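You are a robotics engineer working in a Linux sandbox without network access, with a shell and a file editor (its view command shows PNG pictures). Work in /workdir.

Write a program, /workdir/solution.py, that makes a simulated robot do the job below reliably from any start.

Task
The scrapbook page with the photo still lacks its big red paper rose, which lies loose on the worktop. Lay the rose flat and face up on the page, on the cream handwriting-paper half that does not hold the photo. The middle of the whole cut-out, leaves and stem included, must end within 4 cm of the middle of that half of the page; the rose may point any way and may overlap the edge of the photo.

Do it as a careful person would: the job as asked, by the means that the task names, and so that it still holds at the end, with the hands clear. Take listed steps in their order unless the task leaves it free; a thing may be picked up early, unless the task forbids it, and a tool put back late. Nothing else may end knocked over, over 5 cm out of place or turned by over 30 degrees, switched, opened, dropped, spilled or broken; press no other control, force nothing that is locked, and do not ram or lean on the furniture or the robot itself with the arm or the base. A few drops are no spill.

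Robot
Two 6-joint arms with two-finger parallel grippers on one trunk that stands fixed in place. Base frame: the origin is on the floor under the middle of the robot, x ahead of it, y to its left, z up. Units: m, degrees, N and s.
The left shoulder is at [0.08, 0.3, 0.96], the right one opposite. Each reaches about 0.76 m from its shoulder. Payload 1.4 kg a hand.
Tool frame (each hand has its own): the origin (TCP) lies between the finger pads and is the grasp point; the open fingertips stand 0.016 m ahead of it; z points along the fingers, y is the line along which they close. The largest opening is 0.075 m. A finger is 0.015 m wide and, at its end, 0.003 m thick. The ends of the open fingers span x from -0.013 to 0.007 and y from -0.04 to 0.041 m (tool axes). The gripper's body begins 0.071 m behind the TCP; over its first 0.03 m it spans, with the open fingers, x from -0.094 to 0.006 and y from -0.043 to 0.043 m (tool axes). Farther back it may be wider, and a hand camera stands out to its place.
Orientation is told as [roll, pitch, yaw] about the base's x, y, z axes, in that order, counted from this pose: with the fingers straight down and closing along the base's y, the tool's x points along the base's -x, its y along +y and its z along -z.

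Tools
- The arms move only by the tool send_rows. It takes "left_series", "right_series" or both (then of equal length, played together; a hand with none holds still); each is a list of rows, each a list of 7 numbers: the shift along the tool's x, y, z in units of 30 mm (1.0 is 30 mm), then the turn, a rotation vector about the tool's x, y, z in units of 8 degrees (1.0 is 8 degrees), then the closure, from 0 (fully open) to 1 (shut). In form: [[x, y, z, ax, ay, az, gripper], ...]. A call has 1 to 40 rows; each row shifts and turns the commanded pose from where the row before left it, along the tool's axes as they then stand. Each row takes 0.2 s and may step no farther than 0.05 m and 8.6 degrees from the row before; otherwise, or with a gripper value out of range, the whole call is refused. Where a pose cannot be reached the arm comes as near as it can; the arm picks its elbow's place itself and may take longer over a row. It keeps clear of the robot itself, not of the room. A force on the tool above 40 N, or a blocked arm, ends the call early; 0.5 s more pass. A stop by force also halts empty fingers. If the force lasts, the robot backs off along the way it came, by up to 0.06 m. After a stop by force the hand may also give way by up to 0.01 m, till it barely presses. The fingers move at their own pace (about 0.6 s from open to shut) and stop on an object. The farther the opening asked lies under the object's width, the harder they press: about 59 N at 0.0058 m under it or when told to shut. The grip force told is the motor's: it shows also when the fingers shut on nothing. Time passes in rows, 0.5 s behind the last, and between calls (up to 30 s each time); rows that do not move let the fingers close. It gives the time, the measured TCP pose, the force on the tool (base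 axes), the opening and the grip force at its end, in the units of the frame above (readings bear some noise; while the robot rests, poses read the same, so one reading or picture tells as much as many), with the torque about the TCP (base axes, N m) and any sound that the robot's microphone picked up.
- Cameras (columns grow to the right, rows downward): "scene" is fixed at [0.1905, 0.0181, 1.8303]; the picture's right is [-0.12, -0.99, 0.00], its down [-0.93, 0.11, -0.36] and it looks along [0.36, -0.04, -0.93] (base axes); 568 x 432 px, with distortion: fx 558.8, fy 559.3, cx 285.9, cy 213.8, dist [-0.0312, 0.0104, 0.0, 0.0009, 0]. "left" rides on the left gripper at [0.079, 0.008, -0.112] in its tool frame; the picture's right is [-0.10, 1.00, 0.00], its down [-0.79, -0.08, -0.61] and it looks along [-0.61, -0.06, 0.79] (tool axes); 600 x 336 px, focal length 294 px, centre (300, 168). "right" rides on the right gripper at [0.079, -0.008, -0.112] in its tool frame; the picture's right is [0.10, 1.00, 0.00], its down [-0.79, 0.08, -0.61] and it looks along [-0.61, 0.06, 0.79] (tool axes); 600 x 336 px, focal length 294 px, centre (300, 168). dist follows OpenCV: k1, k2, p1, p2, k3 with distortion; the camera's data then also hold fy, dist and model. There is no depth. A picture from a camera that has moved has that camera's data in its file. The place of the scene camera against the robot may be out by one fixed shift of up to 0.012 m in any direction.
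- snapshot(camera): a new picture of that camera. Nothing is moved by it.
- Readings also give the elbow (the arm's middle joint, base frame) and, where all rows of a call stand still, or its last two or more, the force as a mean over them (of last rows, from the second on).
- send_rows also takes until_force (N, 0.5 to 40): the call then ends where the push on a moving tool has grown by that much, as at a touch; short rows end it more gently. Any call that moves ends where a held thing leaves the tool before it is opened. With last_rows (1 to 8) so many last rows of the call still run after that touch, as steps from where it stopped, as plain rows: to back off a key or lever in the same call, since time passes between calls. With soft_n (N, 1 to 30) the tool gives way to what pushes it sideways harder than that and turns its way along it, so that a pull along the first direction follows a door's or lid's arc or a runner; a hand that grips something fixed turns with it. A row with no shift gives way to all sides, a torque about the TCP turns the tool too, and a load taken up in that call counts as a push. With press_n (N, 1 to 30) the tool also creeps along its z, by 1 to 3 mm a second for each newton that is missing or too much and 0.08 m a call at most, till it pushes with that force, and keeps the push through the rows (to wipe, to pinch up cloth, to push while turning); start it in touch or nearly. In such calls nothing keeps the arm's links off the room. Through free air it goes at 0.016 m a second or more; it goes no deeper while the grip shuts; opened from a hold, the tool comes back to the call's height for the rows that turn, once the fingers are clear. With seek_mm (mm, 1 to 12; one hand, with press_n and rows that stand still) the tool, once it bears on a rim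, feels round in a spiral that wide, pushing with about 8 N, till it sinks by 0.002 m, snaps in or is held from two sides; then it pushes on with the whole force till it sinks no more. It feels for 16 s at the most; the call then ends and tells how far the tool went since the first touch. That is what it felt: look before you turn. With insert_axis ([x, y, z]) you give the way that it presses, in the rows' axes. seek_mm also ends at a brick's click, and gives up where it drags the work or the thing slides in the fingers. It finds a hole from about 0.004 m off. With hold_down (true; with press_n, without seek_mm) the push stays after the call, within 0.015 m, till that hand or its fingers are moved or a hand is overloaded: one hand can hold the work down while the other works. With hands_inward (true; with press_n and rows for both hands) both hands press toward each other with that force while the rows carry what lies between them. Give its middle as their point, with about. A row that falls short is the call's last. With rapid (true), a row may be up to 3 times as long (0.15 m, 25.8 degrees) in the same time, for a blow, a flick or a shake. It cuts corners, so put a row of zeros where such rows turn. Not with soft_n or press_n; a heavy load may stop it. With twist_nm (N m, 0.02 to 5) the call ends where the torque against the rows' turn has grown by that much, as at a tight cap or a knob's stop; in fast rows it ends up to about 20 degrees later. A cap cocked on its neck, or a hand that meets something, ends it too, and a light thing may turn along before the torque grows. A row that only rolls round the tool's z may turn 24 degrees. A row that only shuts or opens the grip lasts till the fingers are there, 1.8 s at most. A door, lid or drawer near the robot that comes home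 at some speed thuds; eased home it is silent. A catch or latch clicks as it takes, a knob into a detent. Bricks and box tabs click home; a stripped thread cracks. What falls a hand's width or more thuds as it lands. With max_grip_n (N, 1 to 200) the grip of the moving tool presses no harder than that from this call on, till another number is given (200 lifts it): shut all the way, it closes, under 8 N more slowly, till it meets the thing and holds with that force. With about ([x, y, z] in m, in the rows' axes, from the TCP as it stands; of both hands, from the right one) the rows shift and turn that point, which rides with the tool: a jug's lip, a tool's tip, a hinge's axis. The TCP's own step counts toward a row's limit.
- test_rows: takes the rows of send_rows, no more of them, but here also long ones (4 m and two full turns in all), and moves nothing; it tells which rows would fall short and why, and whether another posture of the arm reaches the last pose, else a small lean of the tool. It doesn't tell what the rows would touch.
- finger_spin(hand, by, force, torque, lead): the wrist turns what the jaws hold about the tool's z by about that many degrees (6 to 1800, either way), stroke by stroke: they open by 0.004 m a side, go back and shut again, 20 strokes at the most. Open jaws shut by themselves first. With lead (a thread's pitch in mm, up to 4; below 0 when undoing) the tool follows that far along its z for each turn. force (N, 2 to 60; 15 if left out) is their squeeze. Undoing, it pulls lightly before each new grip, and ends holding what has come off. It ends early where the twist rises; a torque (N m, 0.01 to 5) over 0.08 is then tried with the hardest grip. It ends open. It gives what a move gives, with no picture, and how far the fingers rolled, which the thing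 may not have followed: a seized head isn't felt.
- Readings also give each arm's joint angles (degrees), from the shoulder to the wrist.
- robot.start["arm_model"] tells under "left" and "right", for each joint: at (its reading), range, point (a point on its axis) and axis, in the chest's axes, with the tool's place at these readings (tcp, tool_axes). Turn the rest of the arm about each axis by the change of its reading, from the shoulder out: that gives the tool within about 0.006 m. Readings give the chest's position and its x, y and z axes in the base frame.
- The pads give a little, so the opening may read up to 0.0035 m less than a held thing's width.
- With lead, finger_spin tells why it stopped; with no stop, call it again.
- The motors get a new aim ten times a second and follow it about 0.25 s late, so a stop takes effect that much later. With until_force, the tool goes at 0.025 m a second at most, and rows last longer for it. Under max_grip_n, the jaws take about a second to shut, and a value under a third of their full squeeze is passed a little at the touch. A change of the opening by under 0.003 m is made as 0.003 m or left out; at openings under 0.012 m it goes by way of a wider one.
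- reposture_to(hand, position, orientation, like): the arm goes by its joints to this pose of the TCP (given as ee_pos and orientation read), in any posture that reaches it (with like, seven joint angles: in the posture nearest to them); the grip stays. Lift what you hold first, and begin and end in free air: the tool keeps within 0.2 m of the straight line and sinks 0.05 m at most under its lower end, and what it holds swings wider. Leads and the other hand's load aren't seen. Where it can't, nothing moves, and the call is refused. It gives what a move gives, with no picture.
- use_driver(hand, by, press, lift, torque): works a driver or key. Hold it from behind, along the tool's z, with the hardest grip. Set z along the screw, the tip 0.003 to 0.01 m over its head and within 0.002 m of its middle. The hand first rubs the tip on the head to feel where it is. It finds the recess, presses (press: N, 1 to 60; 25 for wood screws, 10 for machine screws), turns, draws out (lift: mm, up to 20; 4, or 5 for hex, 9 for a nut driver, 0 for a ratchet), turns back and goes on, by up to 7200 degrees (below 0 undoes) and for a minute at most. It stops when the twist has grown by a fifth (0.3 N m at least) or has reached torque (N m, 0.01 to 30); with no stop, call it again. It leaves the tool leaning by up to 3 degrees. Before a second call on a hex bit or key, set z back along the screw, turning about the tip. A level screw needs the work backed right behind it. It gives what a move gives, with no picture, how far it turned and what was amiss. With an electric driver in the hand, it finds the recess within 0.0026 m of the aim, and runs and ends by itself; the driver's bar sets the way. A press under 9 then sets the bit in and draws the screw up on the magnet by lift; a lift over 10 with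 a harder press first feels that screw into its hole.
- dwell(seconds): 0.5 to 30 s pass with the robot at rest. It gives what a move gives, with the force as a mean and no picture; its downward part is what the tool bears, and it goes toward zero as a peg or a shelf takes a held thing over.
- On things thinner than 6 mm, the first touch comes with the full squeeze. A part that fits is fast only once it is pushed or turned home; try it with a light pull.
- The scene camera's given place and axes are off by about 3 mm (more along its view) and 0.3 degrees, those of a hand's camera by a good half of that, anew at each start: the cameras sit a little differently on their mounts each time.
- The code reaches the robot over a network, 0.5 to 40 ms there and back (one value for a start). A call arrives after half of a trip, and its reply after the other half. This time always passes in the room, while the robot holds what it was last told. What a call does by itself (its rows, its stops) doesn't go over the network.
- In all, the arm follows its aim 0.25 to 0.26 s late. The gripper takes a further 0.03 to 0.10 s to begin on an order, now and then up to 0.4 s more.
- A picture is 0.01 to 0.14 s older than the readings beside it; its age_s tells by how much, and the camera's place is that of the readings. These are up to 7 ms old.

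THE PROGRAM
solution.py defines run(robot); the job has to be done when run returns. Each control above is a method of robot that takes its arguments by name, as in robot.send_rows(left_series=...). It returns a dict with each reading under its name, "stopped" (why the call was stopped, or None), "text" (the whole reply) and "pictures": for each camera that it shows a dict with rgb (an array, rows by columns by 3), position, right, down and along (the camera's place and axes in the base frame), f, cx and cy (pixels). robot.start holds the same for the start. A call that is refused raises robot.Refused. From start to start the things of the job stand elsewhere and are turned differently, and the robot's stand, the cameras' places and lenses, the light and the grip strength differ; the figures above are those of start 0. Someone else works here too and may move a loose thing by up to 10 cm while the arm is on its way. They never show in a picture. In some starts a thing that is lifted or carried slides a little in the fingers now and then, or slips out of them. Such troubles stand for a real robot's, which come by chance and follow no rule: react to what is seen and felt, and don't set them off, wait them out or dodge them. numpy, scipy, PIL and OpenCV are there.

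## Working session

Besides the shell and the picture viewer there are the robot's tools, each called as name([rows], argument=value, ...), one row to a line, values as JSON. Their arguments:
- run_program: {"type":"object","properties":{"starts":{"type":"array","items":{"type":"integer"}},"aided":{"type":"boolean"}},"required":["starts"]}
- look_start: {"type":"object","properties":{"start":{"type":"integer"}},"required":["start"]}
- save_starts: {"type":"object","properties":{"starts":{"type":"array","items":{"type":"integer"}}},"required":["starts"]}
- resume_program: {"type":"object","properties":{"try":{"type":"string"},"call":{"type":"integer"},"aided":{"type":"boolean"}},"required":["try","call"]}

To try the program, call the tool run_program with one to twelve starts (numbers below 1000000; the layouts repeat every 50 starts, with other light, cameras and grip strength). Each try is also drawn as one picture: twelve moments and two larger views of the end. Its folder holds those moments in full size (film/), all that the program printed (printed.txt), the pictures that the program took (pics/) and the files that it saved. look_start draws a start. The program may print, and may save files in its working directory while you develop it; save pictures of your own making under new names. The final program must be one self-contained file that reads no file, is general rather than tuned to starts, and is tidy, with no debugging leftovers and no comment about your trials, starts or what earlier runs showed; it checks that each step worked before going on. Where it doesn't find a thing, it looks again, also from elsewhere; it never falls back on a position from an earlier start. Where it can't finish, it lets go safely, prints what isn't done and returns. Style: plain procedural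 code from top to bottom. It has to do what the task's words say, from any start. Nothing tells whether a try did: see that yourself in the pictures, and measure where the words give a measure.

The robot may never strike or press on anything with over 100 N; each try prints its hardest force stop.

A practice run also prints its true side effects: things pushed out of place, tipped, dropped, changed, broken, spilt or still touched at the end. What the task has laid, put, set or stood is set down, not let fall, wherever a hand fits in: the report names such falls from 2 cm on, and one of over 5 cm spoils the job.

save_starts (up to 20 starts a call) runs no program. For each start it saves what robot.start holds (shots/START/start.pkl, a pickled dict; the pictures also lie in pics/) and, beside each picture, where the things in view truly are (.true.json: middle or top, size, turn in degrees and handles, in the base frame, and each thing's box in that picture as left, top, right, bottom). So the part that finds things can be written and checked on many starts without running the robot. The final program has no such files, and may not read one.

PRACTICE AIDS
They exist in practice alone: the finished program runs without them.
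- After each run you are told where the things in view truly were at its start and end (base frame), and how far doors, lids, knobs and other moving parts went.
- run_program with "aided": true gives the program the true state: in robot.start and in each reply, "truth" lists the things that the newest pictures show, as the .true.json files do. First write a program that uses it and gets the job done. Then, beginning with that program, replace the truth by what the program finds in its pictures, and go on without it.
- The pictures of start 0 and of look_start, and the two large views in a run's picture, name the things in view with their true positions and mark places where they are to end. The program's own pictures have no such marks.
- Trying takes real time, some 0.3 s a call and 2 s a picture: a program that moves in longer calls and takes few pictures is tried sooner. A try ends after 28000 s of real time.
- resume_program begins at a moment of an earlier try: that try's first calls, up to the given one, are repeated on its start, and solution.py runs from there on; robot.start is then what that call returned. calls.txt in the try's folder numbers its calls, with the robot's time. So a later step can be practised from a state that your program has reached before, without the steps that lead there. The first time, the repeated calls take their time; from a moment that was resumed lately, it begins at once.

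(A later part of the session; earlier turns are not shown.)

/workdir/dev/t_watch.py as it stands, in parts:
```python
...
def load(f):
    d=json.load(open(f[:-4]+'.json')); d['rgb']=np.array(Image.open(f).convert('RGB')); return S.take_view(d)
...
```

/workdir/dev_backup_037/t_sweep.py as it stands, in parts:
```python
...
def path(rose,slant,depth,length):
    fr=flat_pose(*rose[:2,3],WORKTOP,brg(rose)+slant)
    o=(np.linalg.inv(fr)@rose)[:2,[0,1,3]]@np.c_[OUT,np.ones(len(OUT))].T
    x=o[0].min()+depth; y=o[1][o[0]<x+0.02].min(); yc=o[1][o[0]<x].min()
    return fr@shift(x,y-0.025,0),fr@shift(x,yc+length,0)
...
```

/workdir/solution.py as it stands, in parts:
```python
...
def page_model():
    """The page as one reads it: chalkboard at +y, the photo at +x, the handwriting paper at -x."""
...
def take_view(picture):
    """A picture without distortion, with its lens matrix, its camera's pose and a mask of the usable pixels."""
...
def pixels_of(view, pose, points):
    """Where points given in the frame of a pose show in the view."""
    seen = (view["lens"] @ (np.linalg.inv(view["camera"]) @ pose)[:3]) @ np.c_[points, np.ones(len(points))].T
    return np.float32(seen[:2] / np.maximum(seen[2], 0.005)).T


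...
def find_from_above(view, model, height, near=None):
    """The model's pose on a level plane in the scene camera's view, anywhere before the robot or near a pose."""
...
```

```bash
cd /workdir; export OMP_NUM_THREADS=1 OPENBLAS_NUM_THREADS=1; python3 - <<'EOF'
import glob,json,sys,numpy as np
sys.path.insert(0,'/workdir')
import solution as S
from PIL import Image,ImageDraw
W=Image.new('RGB',(1400,1050)); PM=S.page_model()
for i,d in enumerate(sorted(glob.glob('runs/060_*'))):
    f=sorted(glob.glob(d+'/pics/*_scene.png'))[-1]
    j=json.load(open(f[:-4]+'.json')); im=Image.open(f).convert('RGB'); j['rgb']=np.array(im); v=S.take_view(j)
    p=S.find_from_above(v,PM,0.9); c=S.pixels_of(v,p,np.array([[-0.03,0,0]]))[0]
    t=im.crop((c[0]-120,c[1]-120,c[0]+120,c[1]+120)).resize((350,350),Image.LANCZOS)
    ImageDraw.Draw(t).text((4,4),d[14:],fill='yellow'); W.paste(t,((i%4)*350,(i//4)*350))
W.save('/tmp/a.png')
EOF
rm -rf __pycache__; cmp solution.py keep/solution_v2.py && echo same; for s in 1433 2035; do echo $s; grep -v 'send_rows$\|snapshot$\|reposture_to$' runs/060_start$s/calls.txt | cut -c1-160; tail -16 runs/060_start$s/calls.txt | tr '\n' ';' | cut -c1-500; echo; done
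```

```text
same
1433
90 86.6 s snapshot;91 86.9 s snapshot;92 88.7 s send_rows;93 89.4 s send_rows;94 90.1 s send_rows;95 90.8 s send_rows;96 91.5 s send_rows;97 92.2 s send_rows;98 92.9 s send_rows;99 93.7 s send_rows;100 94.4 s send_rows;101 95.7 s send_rows;102 96.6 s send_rows;103 100.3 s send_rows;104 101.0 s reposture_to;105 101.0 s snapshot;

2035
156 140.5 s send_rows;157 141.2 s send_rows;158 141.9 s send_rows;159 142.6 s send_rows;160 143.3 s send_rows;161 144.0 s send_rows;162 144.8 s send_rows;163 145.5 s send_rows;164 146.2 s send_rows;165 146.9 s send_rows;166 147.6 s send_rows;167 148.9 s send_rows;168 150.1 s send_rows;169 153.4 s send_rows;170 154.2 s reposture_to;171 154.2 s snapshot;
```

View /tmp/a.png

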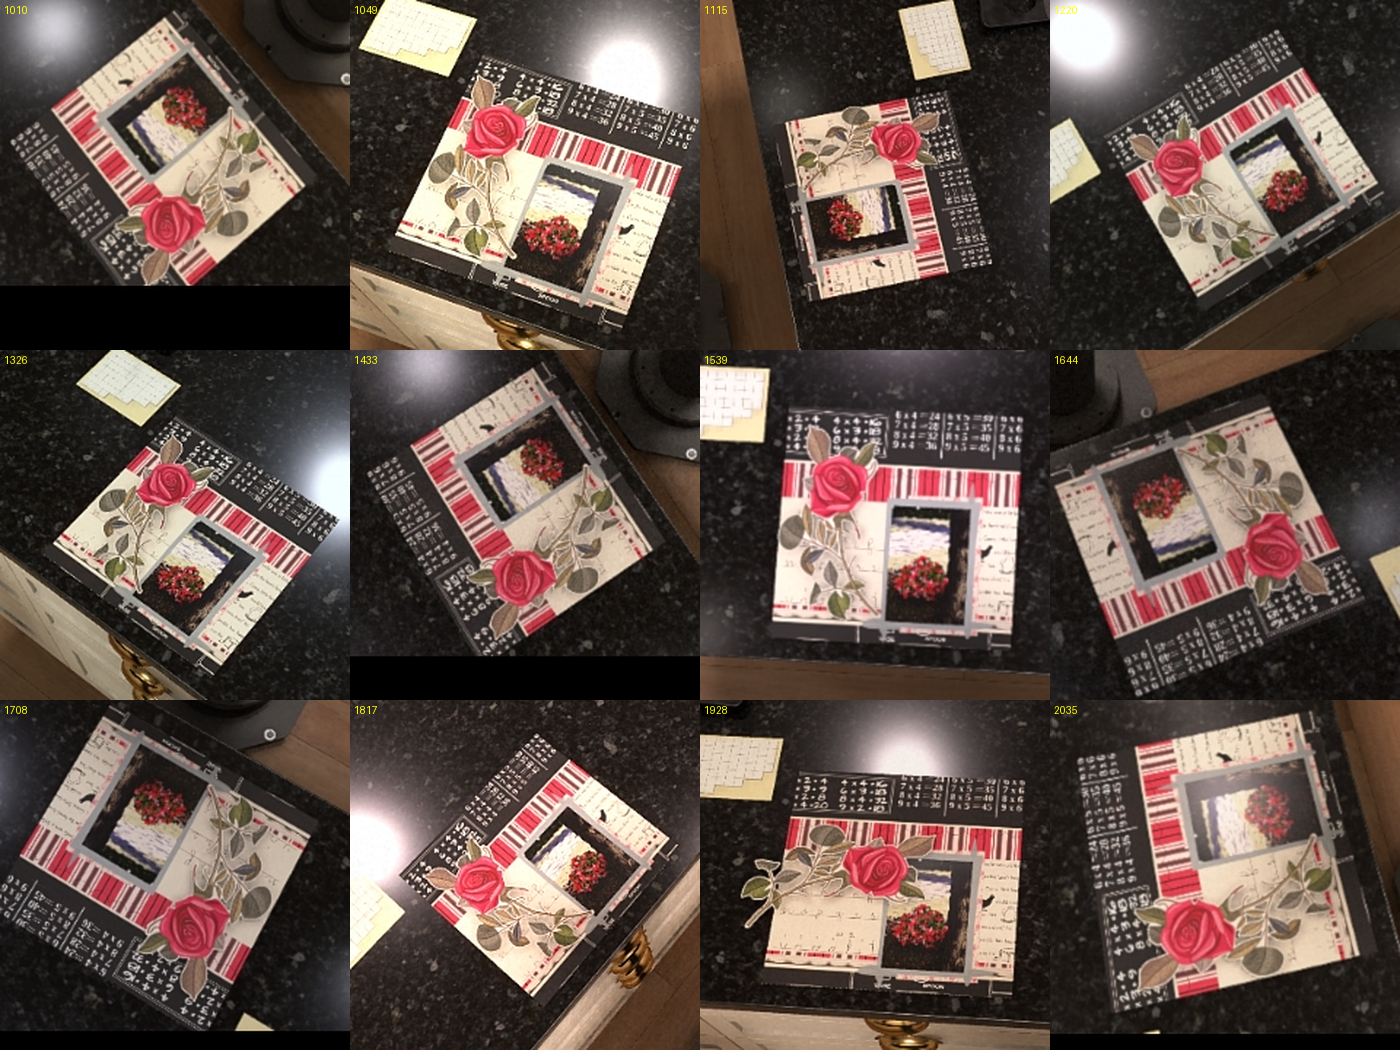

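View /workdir/runs/060_start1433/film.png

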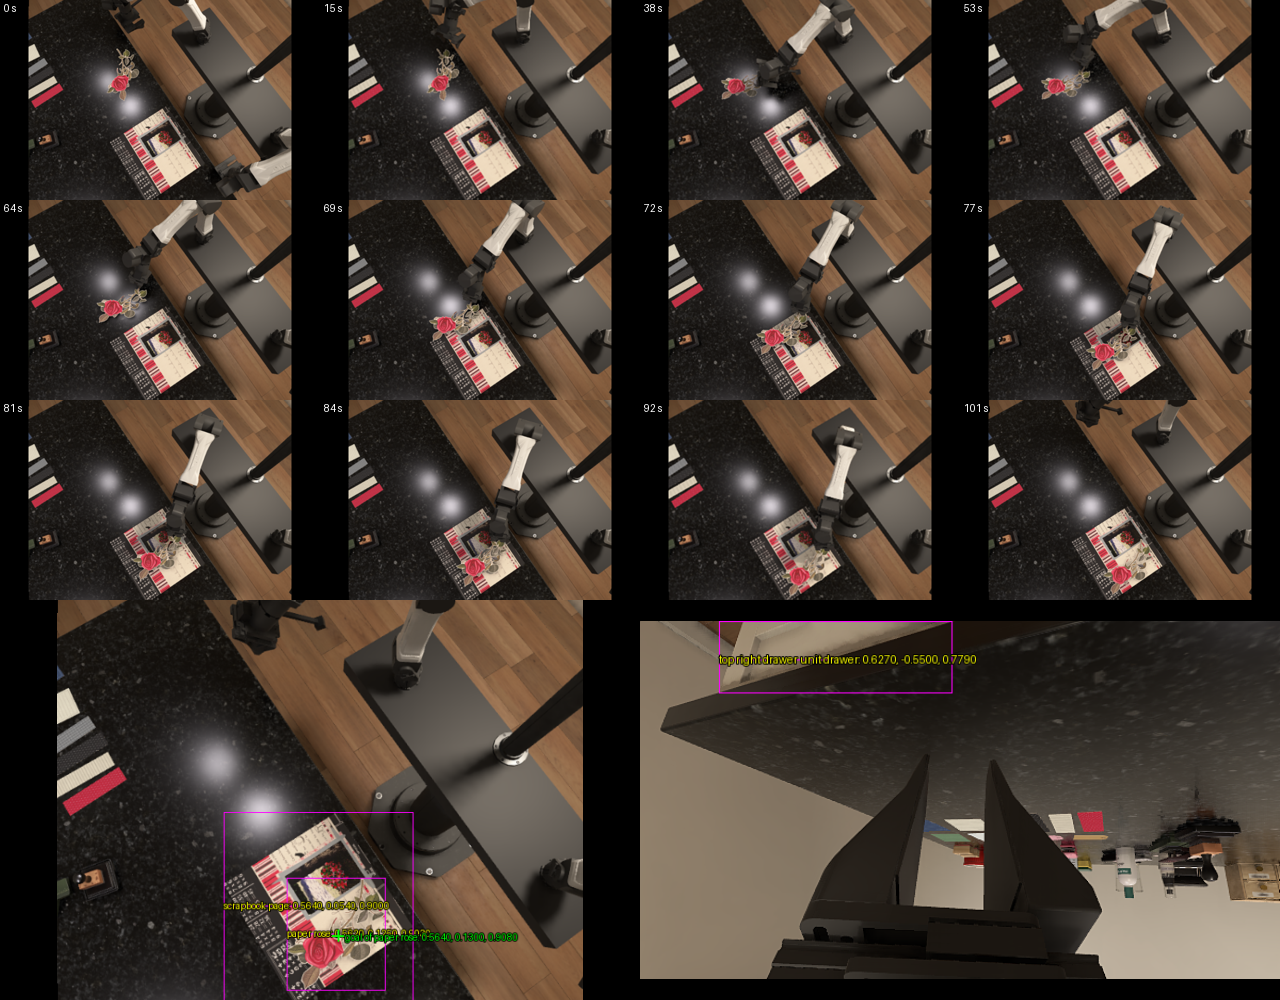

